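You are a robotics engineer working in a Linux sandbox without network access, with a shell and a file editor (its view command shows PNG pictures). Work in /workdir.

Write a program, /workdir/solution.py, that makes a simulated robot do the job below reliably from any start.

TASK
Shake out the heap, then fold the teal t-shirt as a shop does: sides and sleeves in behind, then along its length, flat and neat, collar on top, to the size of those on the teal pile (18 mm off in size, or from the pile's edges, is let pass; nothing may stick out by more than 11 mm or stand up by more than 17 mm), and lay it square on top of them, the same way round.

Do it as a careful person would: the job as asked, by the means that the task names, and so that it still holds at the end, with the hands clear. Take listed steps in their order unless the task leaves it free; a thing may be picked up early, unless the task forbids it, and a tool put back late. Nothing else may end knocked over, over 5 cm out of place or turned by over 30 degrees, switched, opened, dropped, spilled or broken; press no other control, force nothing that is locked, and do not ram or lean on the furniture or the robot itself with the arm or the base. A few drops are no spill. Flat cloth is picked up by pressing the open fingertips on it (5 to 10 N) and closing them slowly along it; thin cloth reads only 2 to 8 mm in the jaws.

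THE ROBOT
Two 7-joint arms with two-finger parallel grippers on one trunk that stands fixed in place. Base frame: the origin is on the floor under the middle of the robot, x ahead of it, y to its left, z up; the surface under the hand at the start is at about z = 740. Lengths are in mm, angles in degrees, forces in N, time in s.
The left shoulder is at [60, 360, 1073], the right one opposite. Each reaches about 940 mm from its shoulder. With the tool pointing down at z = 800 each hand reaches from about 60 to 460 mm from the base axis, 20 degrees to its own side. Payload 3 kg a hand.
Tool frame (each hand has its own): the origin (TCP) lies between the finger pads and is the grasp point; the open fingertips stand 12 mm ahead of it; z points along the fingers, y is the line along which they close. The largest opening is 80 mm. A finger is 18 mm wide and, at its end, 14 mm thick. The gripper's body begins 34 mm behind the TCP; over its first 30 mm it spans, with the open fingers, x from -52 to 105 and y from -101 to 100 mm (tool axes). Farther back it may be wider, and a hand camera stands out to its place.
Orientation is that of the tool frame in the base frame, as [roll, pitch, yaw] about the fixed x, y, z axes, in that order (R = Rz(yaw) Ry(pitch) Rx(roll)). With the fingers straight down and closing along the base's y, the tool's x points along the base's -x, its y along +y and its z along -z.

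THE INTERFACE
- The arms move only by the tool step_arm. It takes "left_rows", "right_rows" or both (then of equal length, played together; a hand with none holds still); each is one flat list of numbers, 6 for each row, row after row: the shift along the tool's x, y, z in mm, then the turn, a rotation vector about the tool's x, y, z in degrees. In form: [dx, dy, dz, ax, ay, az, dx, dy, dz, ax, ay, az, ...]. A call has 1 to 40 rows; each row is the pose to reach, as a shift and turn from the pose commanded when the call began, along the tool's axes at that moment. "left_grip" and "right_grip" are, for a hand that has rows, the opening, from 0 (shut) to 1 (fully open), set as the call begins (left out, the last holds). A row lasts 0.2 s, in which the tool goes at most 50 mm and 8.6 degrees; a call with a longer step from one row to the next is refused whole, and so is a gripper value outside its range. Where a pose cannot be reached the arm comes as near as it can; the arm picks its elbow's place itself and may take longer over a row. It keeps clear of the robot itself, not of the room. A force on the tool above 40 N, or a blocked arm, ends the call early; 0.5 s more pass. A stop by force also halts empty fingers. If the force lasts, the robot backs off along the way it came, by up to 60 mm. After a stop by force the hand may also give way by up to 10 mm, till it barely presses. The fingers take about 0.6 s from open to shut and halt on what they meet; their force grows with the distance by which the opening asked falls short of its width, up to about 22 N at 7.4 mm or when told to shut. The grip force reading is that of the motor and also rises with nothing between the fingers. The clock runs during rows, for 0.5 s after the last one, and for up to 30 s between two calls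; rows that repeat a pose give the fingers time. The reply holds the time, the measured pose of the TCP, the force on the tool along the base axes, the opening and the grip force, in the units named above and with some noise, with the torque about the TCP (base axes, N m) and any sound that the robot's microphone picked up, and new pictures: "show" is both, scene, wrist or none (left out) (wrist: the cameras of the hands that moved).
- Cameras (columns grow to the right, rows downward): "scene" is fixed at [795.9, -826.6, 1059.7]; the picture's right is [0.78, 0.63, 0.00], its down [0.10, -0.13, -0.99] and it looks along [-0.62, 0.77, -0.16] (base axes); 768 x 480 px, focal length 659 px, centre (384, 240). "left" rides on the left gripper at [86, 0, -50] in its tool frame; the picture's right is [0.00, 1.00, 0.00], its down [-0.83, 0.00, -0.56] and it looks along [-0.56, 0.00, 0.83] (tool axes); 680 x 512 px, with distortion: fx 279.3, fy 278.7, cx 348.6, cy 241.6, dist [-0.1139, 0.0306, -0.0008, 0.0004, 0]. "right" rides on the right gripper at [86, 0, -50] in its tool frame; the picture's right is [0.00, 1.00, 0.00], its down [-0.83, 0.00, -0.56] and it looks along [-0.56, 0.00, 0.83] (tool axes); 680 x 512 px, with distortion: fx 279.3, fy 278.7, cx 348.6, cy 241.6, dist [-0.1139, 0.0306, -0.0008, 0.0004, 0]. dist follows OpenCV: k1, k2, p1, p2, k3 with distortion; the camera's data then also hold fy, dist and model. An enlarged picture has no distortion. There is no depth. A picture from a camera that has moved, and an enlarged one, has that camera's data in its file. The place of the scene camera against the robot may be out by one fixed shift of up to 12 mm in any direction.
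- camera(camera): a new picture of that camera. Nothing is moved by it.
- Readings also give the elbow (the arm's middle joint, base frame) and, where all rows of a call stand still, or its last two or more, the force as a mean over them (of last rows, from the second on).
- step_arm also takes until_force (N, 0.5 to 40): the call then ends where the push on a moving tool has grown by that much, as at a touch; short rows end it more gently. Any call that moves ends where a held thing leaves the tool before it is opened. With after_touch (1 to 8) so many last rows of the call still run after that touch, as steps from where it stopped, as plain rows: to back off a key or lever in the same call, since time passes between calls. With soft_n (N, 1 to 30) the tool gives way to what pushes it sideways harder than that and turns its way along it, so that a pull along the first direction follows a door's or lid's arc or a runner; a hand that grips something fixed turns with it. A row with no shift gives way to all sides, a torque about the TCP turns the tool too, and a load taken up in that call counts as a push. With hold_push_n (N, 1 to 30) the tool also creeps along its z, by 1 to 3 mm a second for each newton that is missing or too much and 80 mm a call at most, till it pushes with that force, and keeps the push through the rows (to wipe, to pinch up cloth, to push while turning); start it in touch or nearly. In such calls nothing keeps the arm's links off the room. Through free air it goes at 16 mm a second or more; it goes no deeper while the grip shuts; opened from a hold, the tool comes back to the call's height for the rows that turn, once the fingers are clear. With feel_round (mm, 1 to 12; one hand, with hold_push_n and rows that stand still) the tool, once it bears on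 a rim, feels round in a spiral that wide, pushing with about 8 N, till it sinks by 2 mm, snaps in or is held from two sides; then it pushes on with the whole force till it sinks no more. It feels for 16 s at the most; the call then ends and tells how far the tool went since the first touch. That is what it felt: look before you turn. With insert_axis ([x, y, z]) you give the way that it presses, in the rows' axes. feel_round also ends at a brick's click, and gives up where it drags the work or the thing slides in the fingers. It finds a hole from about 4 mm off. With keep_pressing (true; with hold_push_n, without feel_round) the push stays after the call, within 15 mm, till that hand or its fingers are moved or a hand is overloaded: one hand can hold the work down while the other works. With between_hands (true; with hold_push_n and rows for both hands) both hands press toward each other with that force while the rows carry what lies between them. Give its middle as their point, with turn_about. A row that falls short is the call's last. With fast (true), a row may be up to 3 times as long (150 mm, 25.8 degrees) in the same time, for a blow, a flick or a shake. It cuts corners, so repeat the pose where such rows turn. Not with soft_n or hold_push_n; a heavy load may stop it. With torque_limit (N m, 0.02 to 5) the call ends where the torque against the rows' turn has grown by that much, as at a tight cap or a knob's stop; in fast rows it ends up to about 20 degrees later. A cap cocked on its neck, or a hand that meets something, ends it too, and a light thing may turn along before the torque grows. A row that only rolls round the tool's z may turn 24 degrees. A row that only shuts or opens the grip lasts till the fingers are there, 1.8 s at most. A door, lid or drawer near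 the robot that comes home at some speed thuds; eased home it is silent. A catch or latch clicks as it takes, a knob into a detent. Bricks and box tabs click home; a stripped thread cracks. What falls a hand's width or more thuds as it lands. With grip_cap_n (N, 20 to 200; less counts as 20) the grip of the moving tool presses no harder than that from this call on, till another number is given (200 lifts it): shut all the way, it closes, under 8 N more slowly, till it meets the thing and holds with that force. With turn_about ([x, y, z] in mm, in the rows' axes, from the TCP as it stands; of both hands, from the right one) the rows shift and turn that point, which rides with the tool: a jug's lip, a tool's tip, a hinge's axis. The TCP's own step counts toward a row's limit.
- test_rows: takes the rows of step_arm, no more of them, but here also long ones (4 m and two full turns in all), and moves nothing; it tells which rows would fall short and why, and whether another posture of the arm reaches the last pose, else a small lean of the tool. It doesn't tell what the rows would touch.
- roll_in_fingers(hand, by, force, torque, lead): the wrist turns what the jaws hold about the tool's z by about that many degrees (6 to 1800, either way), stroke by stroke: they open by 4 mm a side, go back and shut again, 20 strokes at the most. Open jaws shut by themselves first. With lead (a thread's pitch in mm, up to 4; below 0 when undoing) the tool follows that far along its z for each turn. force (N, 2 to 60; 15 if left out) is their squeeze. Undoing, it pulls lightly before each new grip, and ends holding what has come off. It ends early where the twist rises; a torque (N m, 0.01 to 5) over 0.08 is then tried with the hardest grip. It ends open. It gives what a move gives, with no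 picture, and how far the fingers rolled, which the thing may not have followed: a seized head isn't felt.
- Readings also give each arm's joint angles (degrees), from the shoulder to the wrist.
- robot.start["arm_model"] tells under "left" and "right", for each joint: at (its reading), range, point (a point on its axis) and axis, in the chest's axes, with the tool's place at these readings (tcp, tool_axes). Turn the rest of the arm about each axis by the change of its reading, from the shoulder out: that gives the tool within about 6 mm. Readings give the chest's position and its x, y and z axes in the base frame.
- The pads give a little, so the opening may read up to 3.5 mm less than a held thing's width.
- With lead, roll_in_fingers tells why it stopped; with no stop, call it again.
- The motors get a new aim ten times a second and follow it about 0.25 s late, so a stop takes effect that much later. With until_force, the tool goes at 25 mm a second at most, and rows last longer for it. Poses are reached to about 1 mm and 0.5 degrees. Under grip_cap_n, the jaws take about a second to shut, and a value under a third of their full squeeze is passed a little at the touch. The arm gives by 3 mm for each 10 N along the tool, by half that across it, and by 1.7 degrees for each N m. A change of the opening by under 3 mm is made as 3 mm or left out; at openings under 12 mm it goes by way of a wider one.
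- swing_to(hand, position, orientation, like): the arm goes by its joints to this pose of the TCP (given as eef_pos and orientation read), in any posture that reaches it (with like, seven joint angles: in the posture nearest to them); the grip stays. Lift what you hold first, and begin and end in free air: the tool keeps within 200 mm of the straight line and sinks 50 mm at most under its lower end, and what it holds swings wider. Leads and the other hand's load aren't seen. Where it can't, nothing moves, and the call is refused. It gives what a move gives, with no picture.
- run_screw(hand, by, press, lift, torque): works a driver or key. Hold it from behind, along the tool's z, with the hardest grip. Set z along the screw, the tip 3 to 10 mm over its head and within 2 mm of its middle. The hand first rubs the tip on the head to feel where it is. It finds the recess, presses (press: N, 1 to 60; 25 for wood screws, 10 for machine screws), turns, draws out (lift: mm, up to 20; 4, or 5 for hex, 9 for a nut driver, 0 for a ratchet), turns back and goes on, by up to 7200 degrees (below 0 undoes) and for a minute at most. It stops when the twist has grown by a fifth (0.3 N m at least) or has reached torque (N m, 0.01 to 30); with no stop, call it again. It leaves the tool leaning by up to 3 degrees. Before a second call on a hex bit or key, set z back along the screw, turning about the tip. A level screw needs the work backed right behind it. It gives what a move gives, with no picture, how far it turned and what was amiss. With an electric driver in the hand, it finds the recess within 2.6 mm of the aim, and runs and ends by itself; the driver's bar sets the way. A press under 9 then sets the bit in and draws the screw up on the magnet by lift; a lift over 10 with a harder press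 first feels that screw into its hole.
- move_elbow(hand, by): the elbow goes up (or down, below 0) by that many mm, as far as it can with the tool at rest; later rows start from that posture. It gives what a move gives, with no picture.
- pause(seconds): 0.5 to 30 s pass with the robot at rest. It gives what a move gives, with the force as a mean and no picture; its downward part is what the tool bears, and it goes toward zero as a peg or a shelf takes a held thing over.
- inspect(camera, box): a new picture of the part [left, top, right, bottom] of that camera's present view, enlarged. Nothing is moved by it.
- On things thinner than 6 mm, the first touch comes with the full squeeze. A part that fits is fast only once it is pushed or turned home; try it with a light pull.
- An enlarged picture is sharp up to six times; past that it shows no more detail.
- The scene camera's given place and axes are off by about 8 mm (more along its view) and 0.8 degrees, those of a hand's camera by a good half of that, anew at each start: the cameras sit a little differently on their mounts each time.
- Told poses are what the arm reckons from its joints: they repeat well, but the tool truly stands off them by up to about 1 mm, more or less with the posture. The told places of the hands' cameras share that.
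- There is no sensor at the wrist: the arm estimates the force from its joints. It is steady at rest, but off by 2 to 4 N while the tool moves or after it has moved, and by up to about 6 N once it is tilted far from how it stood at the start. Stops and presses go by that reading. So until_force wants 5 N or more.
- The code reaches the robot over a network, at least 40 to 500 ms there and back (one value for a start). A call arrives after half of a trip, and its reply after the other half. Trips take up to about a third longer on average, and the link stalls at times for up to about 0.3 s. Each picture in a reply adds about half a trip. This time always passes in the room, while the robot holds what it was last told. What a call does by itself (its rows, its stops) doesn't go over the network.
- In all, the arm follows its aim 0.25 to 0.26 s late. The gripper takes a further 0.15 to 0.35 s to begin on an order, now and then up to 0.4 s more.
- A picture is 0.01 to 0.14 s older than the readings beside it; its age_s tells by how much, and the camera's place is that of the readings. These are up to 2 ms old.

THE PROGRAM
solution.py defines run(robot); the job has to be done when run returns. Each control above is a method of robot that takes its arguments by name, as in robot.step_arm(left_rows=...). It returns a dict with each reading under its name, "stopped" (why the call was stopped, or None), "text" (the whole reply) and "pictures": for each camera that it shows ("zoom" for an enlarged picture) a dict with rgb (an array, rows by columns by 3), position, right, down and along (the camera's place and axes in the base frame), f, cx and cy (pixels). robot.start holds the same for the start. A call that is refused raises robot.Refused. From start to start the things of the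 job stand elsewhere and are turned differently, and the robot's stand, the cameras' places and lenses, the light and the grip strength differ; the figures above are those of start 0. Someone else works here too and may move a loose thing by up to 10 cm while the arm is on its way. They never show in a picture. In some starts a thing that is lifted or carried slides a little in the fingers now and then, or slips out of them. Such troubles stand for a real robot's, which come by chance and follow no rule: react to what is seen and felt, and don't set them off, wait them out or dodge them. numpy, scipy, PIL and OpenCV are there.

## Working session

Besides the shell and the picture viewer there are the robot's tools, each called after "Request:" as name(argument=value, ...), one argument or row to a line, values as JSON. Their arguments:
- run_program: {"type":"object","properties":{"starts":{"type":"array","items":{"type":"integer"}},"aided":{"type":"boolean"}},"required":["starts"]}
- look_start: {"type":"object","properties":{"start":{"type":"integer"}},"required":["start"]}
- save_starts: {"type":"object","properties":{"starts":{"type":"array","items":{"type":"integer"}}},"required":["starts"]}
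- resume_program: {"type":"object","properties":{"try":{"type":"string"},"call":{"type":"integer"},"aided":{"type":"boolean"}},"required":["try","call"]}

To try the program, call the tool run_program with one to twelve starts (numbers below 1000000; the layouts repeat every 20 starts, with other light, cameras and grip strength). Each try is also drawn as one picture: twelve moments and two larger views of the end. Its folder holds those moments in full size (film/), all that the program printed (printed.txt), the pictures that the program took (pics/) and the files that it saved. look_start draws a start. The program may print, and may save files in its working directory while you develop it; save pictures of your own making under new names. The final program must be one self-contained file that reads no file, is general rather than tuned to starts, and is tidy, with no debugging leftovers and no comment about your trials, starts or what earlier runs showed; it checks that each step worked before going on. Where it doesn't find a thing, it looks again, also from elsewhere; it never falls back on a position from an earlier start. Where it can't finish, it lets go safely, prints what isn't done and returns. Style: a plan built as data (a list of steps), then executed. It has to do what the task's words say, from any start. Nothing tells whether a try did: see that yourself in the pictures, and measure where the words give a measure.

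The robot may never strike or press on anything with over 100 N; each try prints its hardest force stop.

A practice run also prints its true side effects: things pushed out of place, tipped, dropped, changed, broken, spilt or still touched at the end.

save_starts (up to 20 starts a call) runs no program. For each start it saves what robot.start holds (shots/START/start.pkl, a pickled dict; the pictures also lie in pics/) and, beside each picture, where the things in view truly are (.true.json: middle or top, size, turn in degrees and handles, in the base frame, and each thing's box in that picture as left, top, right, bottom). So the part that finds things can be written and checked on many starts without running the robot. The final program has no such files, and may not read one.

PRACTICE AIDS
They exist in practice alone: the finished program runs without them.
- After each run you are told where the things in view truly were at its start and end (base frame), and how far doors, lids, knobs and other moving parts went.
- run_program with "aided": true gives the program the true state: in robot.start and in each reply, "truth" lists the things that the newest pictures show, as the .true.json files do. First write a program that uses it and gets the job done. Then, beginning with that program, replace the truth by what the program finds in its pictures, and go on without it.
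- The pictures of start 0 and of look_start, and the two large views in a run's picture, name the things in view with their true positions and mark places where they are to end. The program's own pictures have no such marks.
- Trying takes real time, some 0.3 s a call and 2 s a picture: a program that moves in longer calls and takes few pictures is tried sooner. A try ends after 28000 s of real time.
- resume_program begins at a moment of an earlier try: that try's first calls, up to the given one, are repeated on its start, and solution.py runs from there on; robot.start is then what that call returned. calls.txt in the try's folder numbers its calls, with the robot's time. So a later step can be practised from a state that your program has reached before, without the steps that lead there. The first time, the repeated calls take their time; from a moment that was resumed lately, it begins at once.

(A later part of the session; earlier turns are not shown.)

```bash
cd /workdir; cat src/vis.py src/cal.py src/variant.py
```

```text
# ---------------------------------------------------------------- vision
X0, X1, Y0, Y1, PX = 150.0, 950.0, -1100.0, 700.0, 2.0


def project(p, P):
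    Q = P - p["position"]
    z = Q @ p["along"]
    x, y = Q @ p["right"] / z, Q @ p["down"] / z
    inside = (z > 0) & (x * x + y * y < 3.5)
    if p.get("dist") is not None:
        k1, k2, p1, p2, k3 = p["dist"]
        r2 = x * x + y * y
        g = 1 + k1 * r2 + k2 * r2 ** 2 + k3 * r2 ** 3
        x, y = x * g + 2 * p1 * x * y + p2 * (r2 + 2 * x * x), y * g + p1 * (r2 + 2 * y * y) + 2 * p2 * x * y
    return np.where(inside, p["f"] * x + p["cx"], -1e4), p.get("fy", p["f"]) * y + p["cy"]


def plan_view(p, z=TABLE + 4):
    X, Y = np.meshgrid(np.arange(X1, X0, -PX), np.arange(Y1, Y0, -PX), indexing="ij")
    u, v = project(p, np.stack([X, Y, np.full_like(X, z)], -1))
    return cv2.remap(p["rgb"], u.astype("f4"), v.astype("f4"), cv2.INTER_LINEAR)


def to_xy(rc):
    return vec(X1, Y1) - PX * np.asarray(rc, float)


def to_px(xy):
    r, c = (vec(X1, Y1) - np.asarray(xy)[:2]) / PX
    return int(round(c)), int(round(r))


def left_of(u):
    return vec(-u[1], u[0])


def toward(deg):
    return vec(np.cos(np.radians(deg)), np.sin(np.radians(deg)))


class Patch:
    """A piece of teal cloth as it shows from above."""

    def __init__(self, mask, pink, holes, image):
        self.mask, self.image = mask, image
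        self.points = to_xy(np.argwhere(mask))
        rim = max(cv2.findContours(mask.astype("u1"), cv2.RETR_EXTERNAL, cv2.CHAIN_APPROX_NONE)[0], key=len)
        self.rim = to_xy(rim[:, 0, ::-1])
        self.middle = self.points.mean(0)
        self.area = len(self.points) * PX ** 2
        self.pink = to_xy(np.argwhere(mask & pink))
        self.print = to_xy(np.argwhere(mask & holes))
        self.shows_print = len(self.pink) * PX ** 2 > 250

    def outward(self, tip, reach=45):
        d = np.linalg.norm(self.points - tip, axis=1)
        return unit(tip - self.points[d < d.min() + reach].mean(0))

    def farthest(self, origin):
        return self.rim[np.argmax(np.linalg.norm(self.rim - origin[:2], axis=1))]

    def extreme(self, direction):
        return self.rim[np.argmax(self.rim @ direction)]

    def covers(self, xy):
        rc = ((vec(X1, Y1) - xy) / PX).reshape(-1, 2)
        return ndi.map_coordinates(self.mask.astype("f4"), rc.T, order=1).reshape(np.shape(xy)[:-1]) > 0.5

    def edge(self, start, direction, limit=400):
        """The last point of the cloth on a ray."""
        ray = start + np.arange(0, limit, 0.5)[:, None] * direction
        on = np.nonzero(self.covers(ray))[0]
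        return ray[on[-1]] if len(on) else start


def patches(pic, z=TABLE + 4):
    image = plan_view(pic, z)
    r, g, b = np.moveaxis(cv2.GaussianBlur(image.astype("f4"), (0, 0), 0.7), -1, 0)
    teal = ndi.binary_opening((g - r > 0.11 * (g + r) + 2) & (g > 0.85 * b))
    pink = ndi.binary_opening((r - g > 0.06 * (r + g)) & (b > 0.86 * g) & (r > 1.5 * np.median(r[teal]) + 30), iterations=2) if teal.any() else teal
    pink = ndi.binary_propagation(pink & ndi.binary_dilation(teal, iterations=4), mask=pink) & ndi.binary_dilation(teal, iterations=18)
    whole = ndi.binary_fill_holes(teal | (ndi.binary_dilation(pink, iterations=2) & ndi.binary_closing(teal | pink, iterations=3)))
    labels, n = ndi.label(whole)
    sizes = np.bincount(labels.ravel(), teal.ravel())[1:] * PX ** 2
    return [Patch(labels == 1 + k, pink, ~teal, image) for k in np.argsort(-sizes) if sizes[k] > 8000]


def box_of(patch, along):
    """Middle, direction, length and width of the rectangle round a folded shirt that lies about along this direction."""
    u = unit(along)
    for _ in range(3):
        v = left_of(u)
        s, t = patch.points @ u, patch.points @ v
        stations = np.linspace(s.min() + 25, s.max() - 45, 12)
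        sides = np.array([[t[np.abs(s - k) < 4].min(), t[np.abs(s - k) < 4].max()] for k in stations])
        slope = np.polyfit(stations, sides.mean(1), 1)[0]
        u = unit(u + slope * v)
    v = left_of(u)
    s, t = patch.points @ u, patch.points @ v
    lo, hi = np.percentile(s, [0.5, 99.8])
    a, b = np.percentile(t, [0.7, 99.3])
    return u * (lo + hi) / 2 + v * (a + b) / 2, u, hi - lo + 3, b - a + 3


def find_hem(patch):
    """The best square end of the outline: (fit, left corner, right corner), seen with the hem at the bottom."""
    best = (0.0, None, None)
    for deg in range(0, 360, 20):
        up = toward(deg)
        for _ in range(3):
            a, b = patch.extreme(left_of(up) - 1.3 * up), patch.extreme(-left_of(up) - 1.3 * up)
            if np.linalg.norm(a - b) < 200:
                break
            up = -left_of(unit(a - b))
        width = np.linalg.norm(a - b)
        if not 260 < width < 385:
            continue
        s, t = np.meshgrid(np.arange(-25, 200, 5.0), np.arange(-30, width + 31, 5.0))
        for shear in (-0.2, -0.1, 0.0, 0.1, 0.2):
            on = patch.covers(b + s[..., None] * up + (t + shear * s)[..., None] * left_of(up))
            inner, outer = (s > 8) & (t > 8) & (t < width - 8), (s < -12) | (t < -14) | (t > width + 14)
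            fit = on[inner].mean() ** 2 * (1 - on[outer].mean())
            if fit > best[0]:
                best = (fit, a, b)
    return best


NECKLINE = np.array([(0, -15), (20, -14), (40, -9), (55, 0), (64, -7), (80, -18), (110, -31), (140, -44)], float)


def find_neck(patch, hem_middle, up):
    """The neckline and shoulders at the far end from the hem: (misfit, middle between the collar's points, up)."""
    t = np.arange(-135, 136, 5.0)
    shape = np.interp(np.abs(t), *NECKLINE.T)
    lateral = np.arange(-220, 221, 5.0)
    top = np.array([(patch.edge(hem_middle + k * left_of(up), up, 600) - hem_middle) @ up for k in lateral])
    fits = []
    for shift in np.arange(-70, 71, 2.0):
        seen = np.interp(t + shift, lateral, top) - shape
        basis = np.column_stack([np.ones_like(t), t, (t / 135) ** 2])
        c = np.linalg.lstsq(basis, seen, rcond=None)[0]
        fits.append((np.std(seen - basis @ c) + 0.1 * abs(c[2]) + 3 * abs(c[1]), shift, c[0], c[1]))
    misfit, shift, length, slope = min(fits)
    return misfit, hem_middle + length * up + shift * left_of(up), unit(up - slope * left_of(up))


NSAVE = [0]


def dump(name, patch, pts=(), truth=None):
    im = patch.image.copy()
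    cv2.imwrite(f"raw{NSAVE[0]:02d}_{name}.png", im[..., ::-1])
    cv2.drawContours(im, cv2.findContours(patch.mask.astype("u1"), cv2.RETR_EXTERNAL, cv2.CHAIN_APPROX_NONE)[0], -1, (255, 255, 0), 1)
    for q in pts:
        cv2.circle(im, to_px(q), 3, (255, 0, 0), -1)
    if truth:
        for q, s in zip(truth["own_corners"] + [truth["neck"]], ("H1", "H2", "S1", "S2", "N")):
            cv2.drawMarker(im, to_px(q), (255, 255, 255), 0, 5)
            cv2.putText(im, s, tuple(np.add(to_px(q), 4)), 0, 0.4, (255, 255, 255))
        json.dump(truth, open(f"dbg{NSAVE[0]:02d}_{name}.json", "w"))
    cv2.imwrite(f"dbg{NSAVE[0]:02d}_{name}.png", im[..., ::-1])
    NSAVE[0] += 1


# ---------------------------------------------------------------- calibration
from itertools import combinations
from scipy.optimize import least_squares


SP, SR = 0.6, 0.08


def axes(pic):
    return np.column_stack([pic["right"], pic["down"], pic["along"]])


def remount(pic, error):
    """The picture with its camera shifted (mm) and turned (degrees) in the camera's own axes."""
    R = axes(pic)
    turned = R @ Rot.from_rotvec(error[3:], degrees=True).as_matrix()
    return dict(pic, position=pic["position"] + R @ error[:3], right=turned[:, 0], down=turned[:, 1], along=turned[:, 2])


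def sight_lines(pic, pixels):
    K = np.array([[pic["f"], 0, pic["cx"]], [0, pic.get("fy", pic["f"]), pic["cy"]], [0, 0, 1]])
    flat = cv2.undistortPointsIter(np.float64(pixels).reshape(-1, 1, 2), K, vec(pic.get("dist", np.zeros(5))), None, None,
                                   (cv2.TERM_CRITERIA_COUNT, 20, 0))
    rays = np.column_stack([flat.reshape(-1, 2), np.ones(len(flat))])
    return rays / np.linalg.norm(rays, axis=1, keepdims=True)


def mount_errors(shots):
    """How each hand camera sits on its mount, from sight lines that must meet. shots: list of (hand, picture)."""
    sift = cv2.SIFT_create(1200, contrastThreshold=0.02, enable_precise_upscale=True)
    found = []
    for _, pic in shots:
        keys, desc = sift.detectAndCompute(cv2.cvtColor(pic["rgb"], cv2.COLOR_RGB2GRAY), None)
        found.append((sight_lines(pic, [k.pt for k in keys]), desc))

    def misses(cams, i, j, a, b):
        a, b = a @ axes(cams[i]).T, b @ axes(cams[j]).T
        base, n = cams[j]["position"] - cams[i]["position"], np.cross(a, b)
        sine = np.linalg.norm(n, axis=1) + 1e-9
        da, db = (np.sum(np.cross(base, r) * n, 1) / sine ** 2 for r in (b, a))
        usable = (sine > 0.1) & (np.minimum(da, db) > 200) & (np.maximum(da, db) < 1500)
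        return np.degrees(n @ base / sine / np.hypot(da, db)), usable

    def cameras(x):
        errors = x.reshape(-1, 6)
        return [remount(pic, errors[HANDS.index(h)] + own) for (h, pic), own in zip(shots, errors[2:])]

    pairs = []
    for i, j in combinations(range(len(shots)), 2):
        good = [m for m, n in cv2.BFMatcher().knnMatch(found[i][1], found[j][1], k=2) if m.distance < 0.75 * n.distance]
        if len(good) >= 8:
            pairs.append((i, j, found[i][0][[m.queryIdx for m in good]], found[j][0][[m.trainIdx for m in good]]))
    prior = np.r_[np.tile([3, 3, 7, 0.3, 0.3, 0.3], 2), np.tile([SP, SP, SP, SR, SR, SR], len(shots))]
    x = np.zeros(len(prior))
    for gate in (2.0, 0.5, 0.3):
        cams, kept = cameras(x), []
        for i, j, a, b in pairs:
            miss, usable = misses(cams, i, j, a, b)
            ok = usable & (np.abs(miss) < gate)
            if ok.sum() >= 5:
                kept.append((i, j, a[ok][::1 + ok.sum() // 60], b[ok][::1 + ok.sum() // 60]))

        def cost(x):
            cams = cameras(x)
            return np.concatenate([x / prior] + [misses(cams, *k)[0] / 0.08 for k in kept])

        x = least_squares(cost, x, loss="soft_l1", x_scale=prior, ftol=1e-4).x
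    log("calibration", sum(len(k[2]) for k in kept), np.round(np.std(cost(x)[len(x):]) * 0.08, 3), x[:12].round(2).tolist(), x[12:].reshape(-1, 6).std(0).round(2))
    return dict(zip(HANDS, x.reshape(-1, 6)))


LAYOUTS = np.array([[334, -511, 1060], [336, -507, 1103], [314, -419, 1090], [402, -539, 1030], [383, -448, 1037], [385, -550, 1029], [365, -564, 1067], [375, -557, 1015], [374, -454, 1050], [396, -432, 1110], [370, -469, 1115], [302, -456, 1094], [375, -432, 1084], [327, -495, 1108], [429, -517, 1018], [431, -538, 1064], [436, -525, 1025], [390, -546, 1015], [373, -559, 1016], [433, -460, 1051]])


def layout(robot):
    d = np.linalg.norm(LAYOUTS - vec(robot.start["right_eef_pos"]), axis=1)
    log("layout", d.argmin(), round(d.min()))
    return int(d.argmin())
```

```bash
cd /workdir; cat src/e5.py
```

```text
MID = 25.0
FAR = 750.0
PARK = {h: ((440, 460 * SIDE[h], 1080), down(-30 * SIDE[h])) for h in HANDS}
HOME = {"left": [10, -25, 0, 135, 0, 70, 35], "right": [-10, -25, 0, 135, 0, 70, -35]}
SURVEY = ((470, 330, 1300, 0, -17, 0), (520, 480, 1080, -55, 0, 0), (480, 330, 1120, 0, 20, 0),
          (560, 220, 1080, 45, -5, 0), (500, 330, 1100, 0, -5, 25))


def closing(direction, near):
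    """The yaw nearest to the given one at which the jaws close along a direction."""
    return wrap(heading(direction) - 90, near, 180)


class Job:
    def __init__(self, robot, V):
        self.robot, self.arms, self.V = robot, Arms(robot), V
        self.arms.note(robot.start)

    # ------------------------------------------------------------ looking
    def survey(self):
        A = self.arms
        shots = [(h, self.robot.start["pictures"][h]) for h in HANDS]
        for x, y, z, yaw, pitch, roll in SURVEY:
            r = A.move({h: ((x, SIDE[h] * y, z), down(SIDE[h] * yaw, pitch, SIDE[h] * roll)) for h in HANDS}, hold=1, show="wrist", tag="survey")
            shots += [(h, r["pictures"][h]) for h in HANDS]
        A.mounts = mount_errors(shots)
        A.move({"right": ((500, -450, 1250), down(0, -20)), "left": PARK["left"]}, tag="overview")
        found = patches(A.picture("right"), 775)
        pile = min(found, key=lambda p: p.middle[1])
        self.pile_at = pile.middle
        self.measure_pile()

    def measure_pile(self):
        A = self.arms
        A.move({"right": ((self.pile_at[0] + 50, self.pile_at[1], 1100), down(0, -25))}, hold=1, tag="pile look")
        pile = min(patches(A.picture("right"), 775), key=lambda p: np.linalg.norm(p.middle - self.pile_at))
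        self.pile_at, self.pile_up, length, width = box_of(pile, pile.pink.mean(0) - pile.print.mean(0))
        log("pile", self.pile_at, heading(self.pile_up), length, width)
        dump("pile", pile, [self.pile_at], A.truth)

    def shirt_in(self, pic, z=TABLE + 4):
        found = [p for p in patches(pic, z) if np.linalg.norm(p.middle - self.pile_at) > 130]
        if not found:
            raise Trouble("no shirt in view")
        return found[0]

    def look(self, name, z=TABLE + 4, where=(470, MID, 1330)):
        A = self.arms
        A.move({"right": (where, down(0, -17)), "left": PARK["left"]}, grip={k: 1 for k in HANDS}, hold=1, tag="look " + name)
        for h in HANDS:
            if abs(A.last[h + "_joint angles"][2]) > 80:
                self.untwist(h)
        shirt = self.shirt_in(A.picture("right"), z)
        dump(name, shirt, truth=A.truth)
        if A.truth:
            log("   truth", A.truth)
        return shirt

    def untwist(self, h):
        A = self.arms
        try:
            A.last = self.robot.swing_to(hand=h, position=A.last[h + "_eef_pos"], orientation=A.last[h + "_orientation"], like=HOME[h])
            A.n += 1
            A.cmd[h] = A.pose(h)
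            log("untwist", h, A.last[h + "_joint angles"])
        except self.robot.Refused as e:
            log("untwist refused", e)

    # ------------------------------------------------------------ handling
    def pinch(self, grasps, opening=48.0, follow=None, top=TABLE):
        """grasps: hand -> (xy, orientation)"""
        A = self.arms
        for h, (q, _) in grasps.items():
            if not in_reach(h, q):
                log("out of reach", h, q)
        A.move({h: [(at(q, top + 100), R), (at(q, top + 24), R)] for h, (q, R) in grasps.items()}, grip={h: opening / 80 for h in grasps}, tag="hover")
        A.move({h: (at(q, top + 17), R) for h, (q, R) in grasps.items()}, hold=3, hold_push_n=6, tag="touch")
        if follow:
            A.move({h: (A.cmd[h][0] + at(follow[h], 0), None) for h in grasps}, step=4, grip={h: 0 for h in grasps}, hold_push_n=6, tag="shut")
        else:
            A.move({h: (None, None) for h in grasps}, grip={h: 0 for h in grasps}, hold_push_n=6, tag="shut")
        return all(A.width(h) > 0.5 for h in grasps)

    def pinch_edges(self, edges, near, depth, slant=0.0, top=TABLE):
        """edges: hand -> (point on the edge, outward direction)"""
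        A = self.arms
        for margin in (self.V["margin"], -4.0):
            opening = depth + margin if margin > 0 else depth + 12
            grasps = {h: (q + (margin - opening / 2) * out, lean(down(closing(out, near[h])), -out, slant)) for h, (q, out) in edges.items()}
            follow = {h: -out * opening / 2 * self.V["follow"] for h, (q, out) in edges.items()} if self.V["follow"] else None
            if self.pinch(grasps, opening, follow, top):
                return
            log("MISSED edge")
            A.move({h: [(None, None)] * 2 + [(A.cmd[h][0] + (0, 0, 40), None)] for h in edges}, grip={h: 0.5 for h in edges}, tag="again")
        raise Trouble("the edge did not come into the jaws")

    def pinch_tips(self, shirt, tips, inset=15):
        turn = 90 - heading(tips["left"] - tips["right"]) if len(tips) == 2 else 0
        grasps = {}
        for h, tip in tips.items():
            out = shirt.outward(tip)
            grasps[h] = (tip - inset * out, down(closing(left_of(out), -60 * SIDE[h] - turn / 2 if len(tips) == 2 else 0)))
        if not self.pinch(grasps):
            raise Trouble("the cloth did not come into the jaws")

    def let_go(self, hands, wipe=None, opening=0.35, **kw):
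        A = self.arms
        goals = {}
        for h in hands:
            p = A.cmd[h][0]
            q = p if wipe is None else p + at(wipe, 0)
            goals[h] = [(p, None)] * 3 + [((p + q) / 2, None), (q, None), (q + (0, 0, 70), None)]
        A.move(goals, grip={h: opening for h in hands}, tag="release", **kw)

    def clear(self):
        A = self.arms
        A.cmd = {h: A.pose(h) for h in HANDS}
        A.move({h: [(None, None)] * 3 for h in HANDS}, grip={h: 1 for h in HANDS}, tag="clear")
        for h in HANDS:
            p = A.cmd[h][0]
            out = unit(p[:2] - SHOULDER[h])
            r = np.clip(np.linalg.norm(p[:2] - SHOULDER[h]), 380, 700)
            try:
                A.move({h: (at(SHOULDER[h] + r * out, max(p[2], 950)), None)}, tag="up")
            except Trouble:
                pass

    def shake(self, hands):
        A = self.arms
        offs = [(0, 0), (50, 30), (-50, -10), (-50, -10), (50, 30), (50, 30), (-50, -10), (-50, -10), (40, 20), (0, 0)]
        A.play({h: [(A.cmd[h][0] + (dx, 0, dz), A.cmd[h][1]) for dx, dz in offs] for h in hands}, fast=True, tag="shake")

    def drag_out(self, h):
        """Hang the shirt from one hand, and draw it out along the table to that hand's side."""
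        A, o, s = self.arms, other(h), SIDE[h]
        aside = ((400, -s * 480, 1150), down(0))
        A.move({h: [(A.cmd[h][0] + (0, 0, 120), None), ((430, -s * 50, 1330), down(0)), ((450, -s * 100, 1260), down(0)), ((480, s * 380, 790), down(0))],
                o: [aside] * 3 + [((480, -s * 150, 1300), down(0, -17))]}, grip={o: 1}, hold=1, tag="drag")
        if A.width(h) < 0.5:
            raise Trouble("the shirt slipped out")
        shirt = self.shirt_in(A.picture(o))
        tip = shirt.farthest(A.pose(h)[0])
        dump("tail", shirt, [tip], A.truth)
        return shirt, tip

    def spread(self, span, hang, end=FAR, edge=False, wipe=None, mirror=False):
        """Both hands hold: lift, stretch, shake, lay."""
        A = self.arms
        p = {h: A.cmd[h][0] for h in HANDS}
        turn = 90 - heading(p["left"] - p["right"])
        R = {h: down(np.clip(yaw_of(h, *A.cmd[h]) + turn, *sorted((50 * SIDE[h], -150 * SIDE[h])))) for h in HANDS}
        z = TABLE + hang + 60

        def both(x, half, z):
            return {h: ((x, MID + SIDE[h] * half, z), R[h]) for h in HANDS}

        A.move({h: [(p[h] + (0, 0, 60), None), both(430, span / 2, z)[h]] for h in HANDS}, tag="lift")
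        A.move(both(430, span / 2 + 70, z), step=5, until_force=5, tag="taut")
        half = (A.pose("left")[0][1] - A.pose("right")[0][1] - 14) / 2
        log("span", 2 * half)
        A.move(both(430, half, z), tag="ease")
        self.shake(HANDS)
        if min(A.width(h) for h in HANDS) < 0.5:
            raise Trouble("the shirt slipped out")
        start = max(end - hang - 60, 265)
        if edge:
            way = [(215, z), (215, z), (215, z), (225, z - 110), (330, z - 150), (end - 50, TABLE + 60), (end, TABLE + 22)]
        else:
            way = [(start, z), (start, z - 35), (end - 50, TABLE + 60), (end, TABLE + 22)]
        A.move({h: [both(x, half, zz)[h] for x, zz in way] for h in HANDS}, step=40, tag="lay")
        self.let_go(HANDS, wipe, 0.35 if wipe is not None else 0.6)
        return 2 * half

    # ------------------------------------------------------------ steps
    def shake_out(self):
        A = self.arms
        A.move({"right": ((480, -300, 1150), down(0, -25))}, hold=1, tag="heap look")
        heap = self.shirt_in(A.picture("right"), 790)
        dump("heap", heap, [heap.middle], A.truth)
        A.move({"right": [(at(heap.middle, 950), down(0)), (at(heap.middle, 810), down(0))]}, tag="heap")
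        A.move({"right": (None, None)}, grip={"right": 0}, tag="shut")
        A.move({"right": ((480, -250, 1180), down(0))}, tag="lift")
        self.shake(["right"])
        A.move({"right": [((480, -270, 1100), down(0)), ((480, 60, 790), down(0))]}, tag="drag")
        self.held = A.cmd["right"][0][:2]
        self.let_go(["right"], opening=1)

    def diagonal(self, shirt, h, tip, tails):
        A = self.arms
        self.pinch_tips(shirt, {h: tip})
        for k in range(tails - 1):
            shirt, tip = self.drag_out(h)
            self.pinch_tips(shirt, {other(h): tip}, 12)
            if k < tails - 2:
                self.let_go([h], opening=1)
                h = other(h)
        self.spread(430, 350, end=720)

    def lay_out(self):
        A, V = self.arms, self.V
        last = "heap"
        for attempt in range(8):
            shirt = self.look(last, where=(470, -100, 1330) if last == "heap" else (470, MID, 1330))
            fit, a, b = find_hem(shirt)
            log("STATE", last, "area", shirt.area, "hem", round(fit, 2), a, b, "print", shirt.shows_print)
            try:
                if last == "heap":
                    last = "diagonal"
                    self.diagonal(shirt, "right", shirt.farthest(self.held), V["tails"])
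                elif fit < (0.8 if last == "diagonal" else 0.6):
                    if last == "diagonal":
                        ends = [shirt.extreme(vec(0.3, s)) for s in (1, -1)]
                        apex = shirt.extreme(left_of(unit(ends[0] - ends[1])))
                        sleeve = max(ends, key=lambda q: np.linalg.norm(q - apex))
                        pair = sorted([sleeve, apex], key=lambda q: -q[1])
                        log("triangle", ends, apex)
                        last = "sleeves"
                        self.pinch_tips(shirt, dict(zip(HANDS, pair)))
                        self.spread(380, 410)
                    else:
                        last = "diagonal"
                        self.diagonal(shirt, "right", shirt.extreme(vec(0.3, -1)), 3)
                else:
                    up = -left_of(unit(a - b))
                    misfit, neck, square = find_neck(shirt, (a + b) / 2, up)
                    length = np.linalg.norm(neck - (a + b) / 2)
                    whole = misfit < 4.5 and 455 < length < 515
                    axis = unit(neck - (a + b) / 2)
                    reach = [((shirt.rim - neck) @ (s * left_of(axis))).max() for s in (1, -1)]
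                    log("   neck", round(misfit, 1), neck, "length", round(length), "reach", np.round(reach), "hem width", np.linalg.norm(a - b))
                    if (whole or last == "hem") and (up[0] > 0) == shirt.shows_print:
                        last = "diagonal"
                        log("WRONG WAY")
                        self.diagonal(shirt, "left", min(a, b, key=lambda q: q[1]), 2)
                    elif whole and up[0] > 0 and (min(reach) > 215 or last == "shoulders"):
                        self.flat = (shirt, a, b, neck)
                        return
                    elif whole or last == "hem":
                        last = "shoulders"
                        pts = [shirt.edge(neck - 150 * axis + s * V["half"] * left_of(axis), axis) for s in (1, -1)]
                        pts.sort(key=lambda q: -q[1])
                        if V["edge_pinch"]:
                            self.pinch_edges({h: (q, axis) for h, q in zip(HANDS, pts)}, {h: -90 * SIDE[h] for h in HANDS}, V["depth"])
                        elif not self.pinch({h: (q - 26 * axis, down(-90 * SIDE[h] + heading(axis) - (180 * np.sign(heading(axis)) if axis[0] < 0 else 0))) for h, q in zip(HANDS, pts)}, 36):
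                            raise Trouble("missed")
                        self.spread(2 * V["half"] - 40, 440, edge=V["over_edge"], wipe=vec(35, 0))
                    else:
                        last = "hem"
                        self.pinch_tips(shirt, dict(zip(HANDS, sorted([a, b], key=lambda q: -q[1]))))
                        self.spread(240, 490, edge=V["over_edge"])
            except Trouble as e:
                log("TROUBLE", e)
                self.clear()
                last = "trouble"
        raise Trouble("the shirt would not lie flat")

    def fold(self, edges, near, line, inward, depth, slant, rest):
        """Turn the edges over the line that passes through a point, square to inward."""
        A = self.arms
        self.pinch_edges({h: (q, -inward) for h, q in edges.items()}, near, depth, slant)
        goals = {}
        for h in edges:
            p = A.cmd[h][0]
            radius = (line - p[:2]) @ inward - 3
            R = down(closing(inward, near[h]))
            goals[h] = [(at(p[:2] + inward * radius * (1 - np.cos(a)), p[2] + 0.8 * radius * np.sin(a) + (rest - p[2]) * a / np.pi), R) for a in np.linspace(0, np.pi, 13)[1:]]
        A.move({h: g[:6] for h, g in goals.items()}, step=30, tag="fold up", show="wrist")
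        A.move({h: g[6:] for h, g in goals.items()}, step=30, tag="fold down", show="wrist")
        self.let_go(list(edges), wipe=inward * self.V["wipe"], opening=0.3)

    def fold_side(self, s):
        A, V = self.arms, self.V
        shirt, a, b, neck = self.flat
        hem, up = (a + b) / 2, unit(neck - (a + b) / 2)
        out = s * left_of(up)
        if s == 1:
            line = hem + 105 * out
        else:
            shirt = self.look("side", TABLE + 6)
            stations = np.arange(40, 400, 30.0)
            folded = np.array([(shirt.edge(hem + k * up, -out) - hem) @ -out for k in stations])
            log("first fold at", folded.round())
            line = hem + (211 - np.median(folded)) * out
        corner = shirt.edge(shirt.edge(hem + 100 * up + 130 * out, -up) + 20 * up, out)
        cuff = shirt.extreme(out + 0.3 * up)
        cuff = shirt.edge(cuff - 18 * up - 60 * out, out)
        log("side", s, corner, cuff)
        far = "left" if s == 1 else "right"
        self.fold({far: cuff, other(far): corner}, {h: 0 for h in HANDS}, line, -out, V["depth"], 0, TABLE + 24)

    def fold_length(self):
        A, V = self.arms, self.V
        _, a, b, neck = self.flat
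        strip = self.look("strip", TABLE + 8)
        middle, up, length, width = box_of(strip, neck - (a + b) / 2)
        log("strip", middle, heading(up), length, width)
        edges = {h: strip.edge(middle + SIDE[h] * (width / 2 - 22) * left_of(up), -up) for h in HANDS}
        self.up = up
        self.fold(edges, {h: -90 * SIDE[h] for h in HANDS}, middle - 3 * up, up, V["depth"] + 4, V["slant"], TABLE + 36)

    def transfer(self):
        A, V = self.arms, self.V
        packet = self.look("packet", TABLE + 12, (600, MID, 1150))
        middle, up, length, width = box_of(packet, self.up)
        log("packet", middle, heading(up), length, width)
        if V["side_hold"]:
            out, size, away, near = -left_of(up), width, left_of(self.pile_up), 0
        else:
            out, size, away, near = -up, length, -self.pile_up, 90
        depth = V["deep"]
        self.pinch_edges({"right": (packet.edge(middle, out), out)}, {"right": near}, depth, V["slant"] + 5, top=TABLE + 8)
        p, R = A.cmd["right"]
        hang = size - depth + 8
        yaw = closing(out, near)
        A.move({"right": [(at(p[:2] - out * hang * (1 - np.cos(a)) * 0.9, p[2] + hang * np.sin(a)), down(yaw)) for a in np.linspace(0, np.pi / 2, 7)[1:]]
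                + [(at(p[:2] - out * hang * 0.7, 1060), down(yaw))],
                "left": ((430, 330, 1000), down(-90, 60))}, step=30, tag="raise", show="wrist")
        end = self.pile_at + away * (size / 2 - depth + V["pull"])
        R = down(closing(away, 0 if V["side_hold"] else -90))
        foot = end - away * (hang + 15)
        A.move({"right": [((560, -350, 1080), down((yaw + yaw_of("right", foot, R)) / 2)), (at(foot, 1060), R)],
                "left": [((430, 200, 1000), down(-90, 60)), ((450, -130, 950), down(-90, 70))]}, step=30, turn=6, hold=3, tag="carry", show="both")
        way = []
        for t in np.linspace(0, 1, 9):
            a = t * np.pi / 2
            way.append((at(foot + away * (hang + 15) * np.sin(a) ** 1.6, 781 + 26 + (hang - 14) * np.cos(a) ** 1.6), lean(R, -away, V["lean"] * t)))
        A.move({"right": way[:5], "left": (None, None)}, step=25, tag="lay", show="wrist")
        A.move({"right": way[5:], "left": (None, None)}, step=25, hold=1, tag="lay", show="wrist")
        p, R = A.cmd["right"]
        A.move({"right": [(p, None)] * 3 + [(p + at(away * 20, 2), None), (p + at(away * 40, 8), None), (p + at(away * 45, 90), None)], "left": (None, None)}, grip={"right": 0.35}, tag="release", show="wrist")
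        A.move({"right": ((self.pile_at[0] + 50, self.pile_at[1], 1120), down(0, -25))}, hold=1, grip={"right": 1}, tag="final look")
        done = min(patches(A.picture("right"), 795), key=lambda p: np.linalg.norm(p.middle - self.pile_at))
        dump("done", done, truth=A.truth)
        log("   truth", A.truth)
        self.robot.inspect(camera="right", box=[200, 90, 480, 330])


def run(robot):
    k = layout(robot)
    V = dict(tails=2 + k % 2, half=(120, 150)[k // 2 % 2], edge_pinch=k % 3 != 0, over_edge=k // 4 % 2 == 1,
             depth=(20, 28)[k // 2 % 2], margin=(8, 4)[k // 6 % 2], follow=(1, 0)[k % 4 == 3], wipe=(25, 0)[k % 3 == 2], slant=(0, 10)[k % 2],
             side_hold=k % 3 == 1, deep=(26, 36)[k // 3 % 2], lean=(35, 15)[k % 4 == 2], pull=0)
    log(V)
    job = Job(robot, V)
    try:
        job.survey()
        job.shake_out()
        job.lay_out()
        job.fold_side(1)
        job.fold_side(-1)
        job.fold_length()
        job.transfer()
    except Trouble as e:
        log("FAILED", e)
        job.clear()
```

View /workdir/start0/pics/000_scene.png

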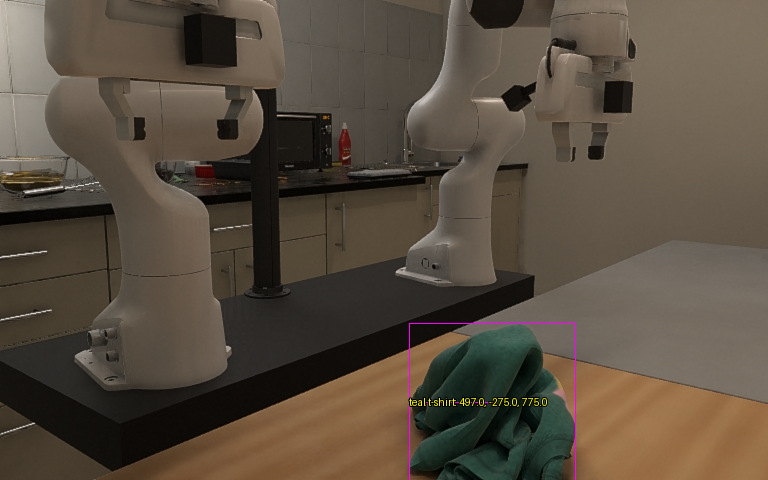

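```bash
cd /workdir; ls runs/009_start10 runs/009_start10/film | head -80; cat runs/009_start10/calls.txt | cut -c1-150 | head -120; cat runs/009_start10/printed.txt | head -30; cat src/strip.py src/mont.py
```

```text
runs/009_start10:
calls.txt
dbg00_pile.json
dbg00_pile.png
dbg01_heap.json
dbg01_heap.png
dbg02_heap.json
dbg02_heap.png
dbg03_tail.json
dbg03_tail.png
dbg04_diagonal.json
dbg04_diagonal.png
dbg05_sleeves.json
dbg05_sleeves.png
dbg06_hem.json
dbg06_hem.png
dbg07_shoulders.json
dbg07_shoulders.png
dbg08_side.json
dbg08_side.png
dbg09_strip.json
dbg09_strip.png
dbg10_packet.json
dbg10_packet.png
dbg11_done.json
dbg11_done.png
film
film.png
log.txt
pics
printed.txt
raw00_pile.png
raw01_heap.png
raw02_heap.png
raw03_tail.png
raw04_diagonal.png
raw05_sleeves.png
raw06_hem.png
raw07_shoulders.png
raw08_side.png
raw09_strip.png
raw10_packet.png
raw11_done.png
solution.py

runs/009_start10/film:
00_0s.png
01_26s.png
02_45s.png
03_59s.png
04_82s.png
05_106s.png
06_127s.png
07_156s.png
08_188s.png
09_210s.png
10_252s.png
11_292s.png
1 3.2 s step_arm
2 5.9 s step_arm
3 8.5 s step_arm
4 10.9 s step_arm
5 13.5 s step_arm
6 26.1 s step_arm
7 26.2 s camera
8 28.5 s step_arm
9 28.6 s camera
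10 31.2 s step_arm
11 31.4 s camera
12 34.0 s step_arm
13 39.7 s step_arm
14 42.1 s step_arm
15 45.0 s step_arm
16 48.2 s step_arm
17 51.2 s step_arm
18 54.5 s step_arm
19 54.7 s camera
20 59.0 s step_arm
21 60.5 s step_arm
22 63.1 s step_arm
23 70.8 s step_arm
24 70.9 s camera
25 74.3 s step_arm
26 75.8 s step_arm
27 78.6 s step_arm
28 81.5 s step_arm
29 85.2 s step_arm
30 86.0 s step_arm
31 88.8 s step_arm
32 93.2 s step_arm
33 96.2 s step_arm
34 100.0 s step_arm
35 100.2 s camera
36 105.7 s step_arm
37 107.1 s step_arm
38 108.3 s step_arm
39 111.8 s step_arm
40 115.5 s step_arm
41 116.5 s step_arm
42 119.2 s step_arm
43 124.4 s step_arm
44 127.4 s step_arm
45 131.7 s step_arm
46 131.8 s camera
47 135.6 s step_arm
48 137.1 s step_arm
49 140.4 s step_arm
50 143.8 s step_arm
51 146.9 s step_arm
52 147.7 s step_arm
53 150.6 s step_arm
54 156.0 s step_arm
55 159.1 s step_arm
56 163.0 s step_arm
57 163.2 s camera
58 167.1 s step_arm
59 168.6 s step_arm
60 170.2 s step_arm
61 173.4 s step_arm
62 176.3 s step_arm
63 177.1 s step_arm
64 180.0 s step_arm
65 185.3 s step_arm
66 187.9 s step_arm
67 191.8 s step_arm
68 191.9 s camera
69 195.8 s step_arm
70 197.2 s step_arm
71 198.7 s step_arm
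72 200.6 s step_arm
73 202.6 s step_arm
74 205.3 s step_arm
75 209.6 s step_arm
76 209.7 s camera
77 214.1 s step_arm
78 215.6 s step_arm
79 217.7 s step_arm
80 219.6 s step_arm
81 221.6 s step_arm
82 224.6 s step_arm
83 228.0 s step_arm
84 228.2 s camera
85 232.2 s step_arm
86 233.7 s step_arm
87 235.4 s step_arm
88 239.6 s step_arm
89 243.9 s step_arm
90 251.5 s step_arm
91 255.1 s step_arm
92 261.2 s swing_to
93 261.4 s camera
94 264.4 s step_arm
95 265.8 s step_arm
96 267.5 s step_arm
97 274.0 s step_arm
98 281.5 s step_arm
99 284.6 s step_arm
100 287.1 s step_arm
101 289.7 s step_arm
102 291.9 s step_arm
103 292.0 s camera
104 292.3 s inspect
import sys,glob,re,os; sys.path.insert(0,'/workdir/src')
import cv2, numpy as np
from mont import mont
# usage: strip.py run cols width starts... : one row of debug views per start
run,cols,w=sys.argv[1],int(sys.argv[2]),int(sys.argv[3])
skip=os.environ.get('SKIP','pile|heap|tail')
files=[]
for s in sys.argv[4:]:
    f=[x for x in sorted(glob.glob(f'runs/{run}_start{s}/dbg*.png')) if not re.search(skip,x)]
    f+= [np.zeros((400,900,3),'u1')]*((-len(f))%cols)
    files+=f
ims=[]
for f in files:
    im=cv2.imread(f) if isinstance(f,str) else f
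    im=(im[80:400,530:860] if isinstance(f,str) and 'done' in f else im[50:370,175:505]).copy()
    if isinstance(f,str): cv2.putText(im,re.sub(r'.*start(\d+)/dbg(.*).png',r's\1 \2',f),(3,18),0,0.65,(0,255,255),2)
    ims.append(im)
mont(ims,cols,w,'m.png')
import sys, glob, cv2, numpy as np
def mont(files, cols, w, out, crop=None, label=True):
    ims=[]
    for f in files:
        im=cv2.imread(f) if isinstance(f,str) else f
        if crop: im=im[crop[0]:crop[1],crop[2]:crop[3]]
        im=cv2.resize(im,(w,int(im.shape[0]*w/im.shape[1])),interpolation=cv2.INTER_AREA)
        if label and isinstance(f,str): cv2.putText(im,f.replace('runs/','').replace('pics/','').replace('.png','').replace('.jpg','').replace('start','s'),(3,14),0,0.45,(0,255,255),1)
        ims.append(im)
    H=max(i.shape[0] for i in ims)
    ims=[np.pad(i,((0,H-i.shape[0]),(0,0),(0,0))) for i in ims]
    while len(ims)%cols: ims.append(np.zeros_like(ims[0]))
    cv2.imwrite('/workdir/tmp/'+out,np.vstack([np.hstack(ims[i:i+cols]) for i in range(0,len(ims),cols)]))
if __name__=='__main__':
    mont(sys.argv[3:],int(sys.argv[1]),int(sys.argv[2]),'m.png')
```

```bash
cd /workdir; SKIP=xxx python3 src/strip.py 009 4 400 10; cat runs/009_start10/printed.txt | head
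```

```text
(no output)
```

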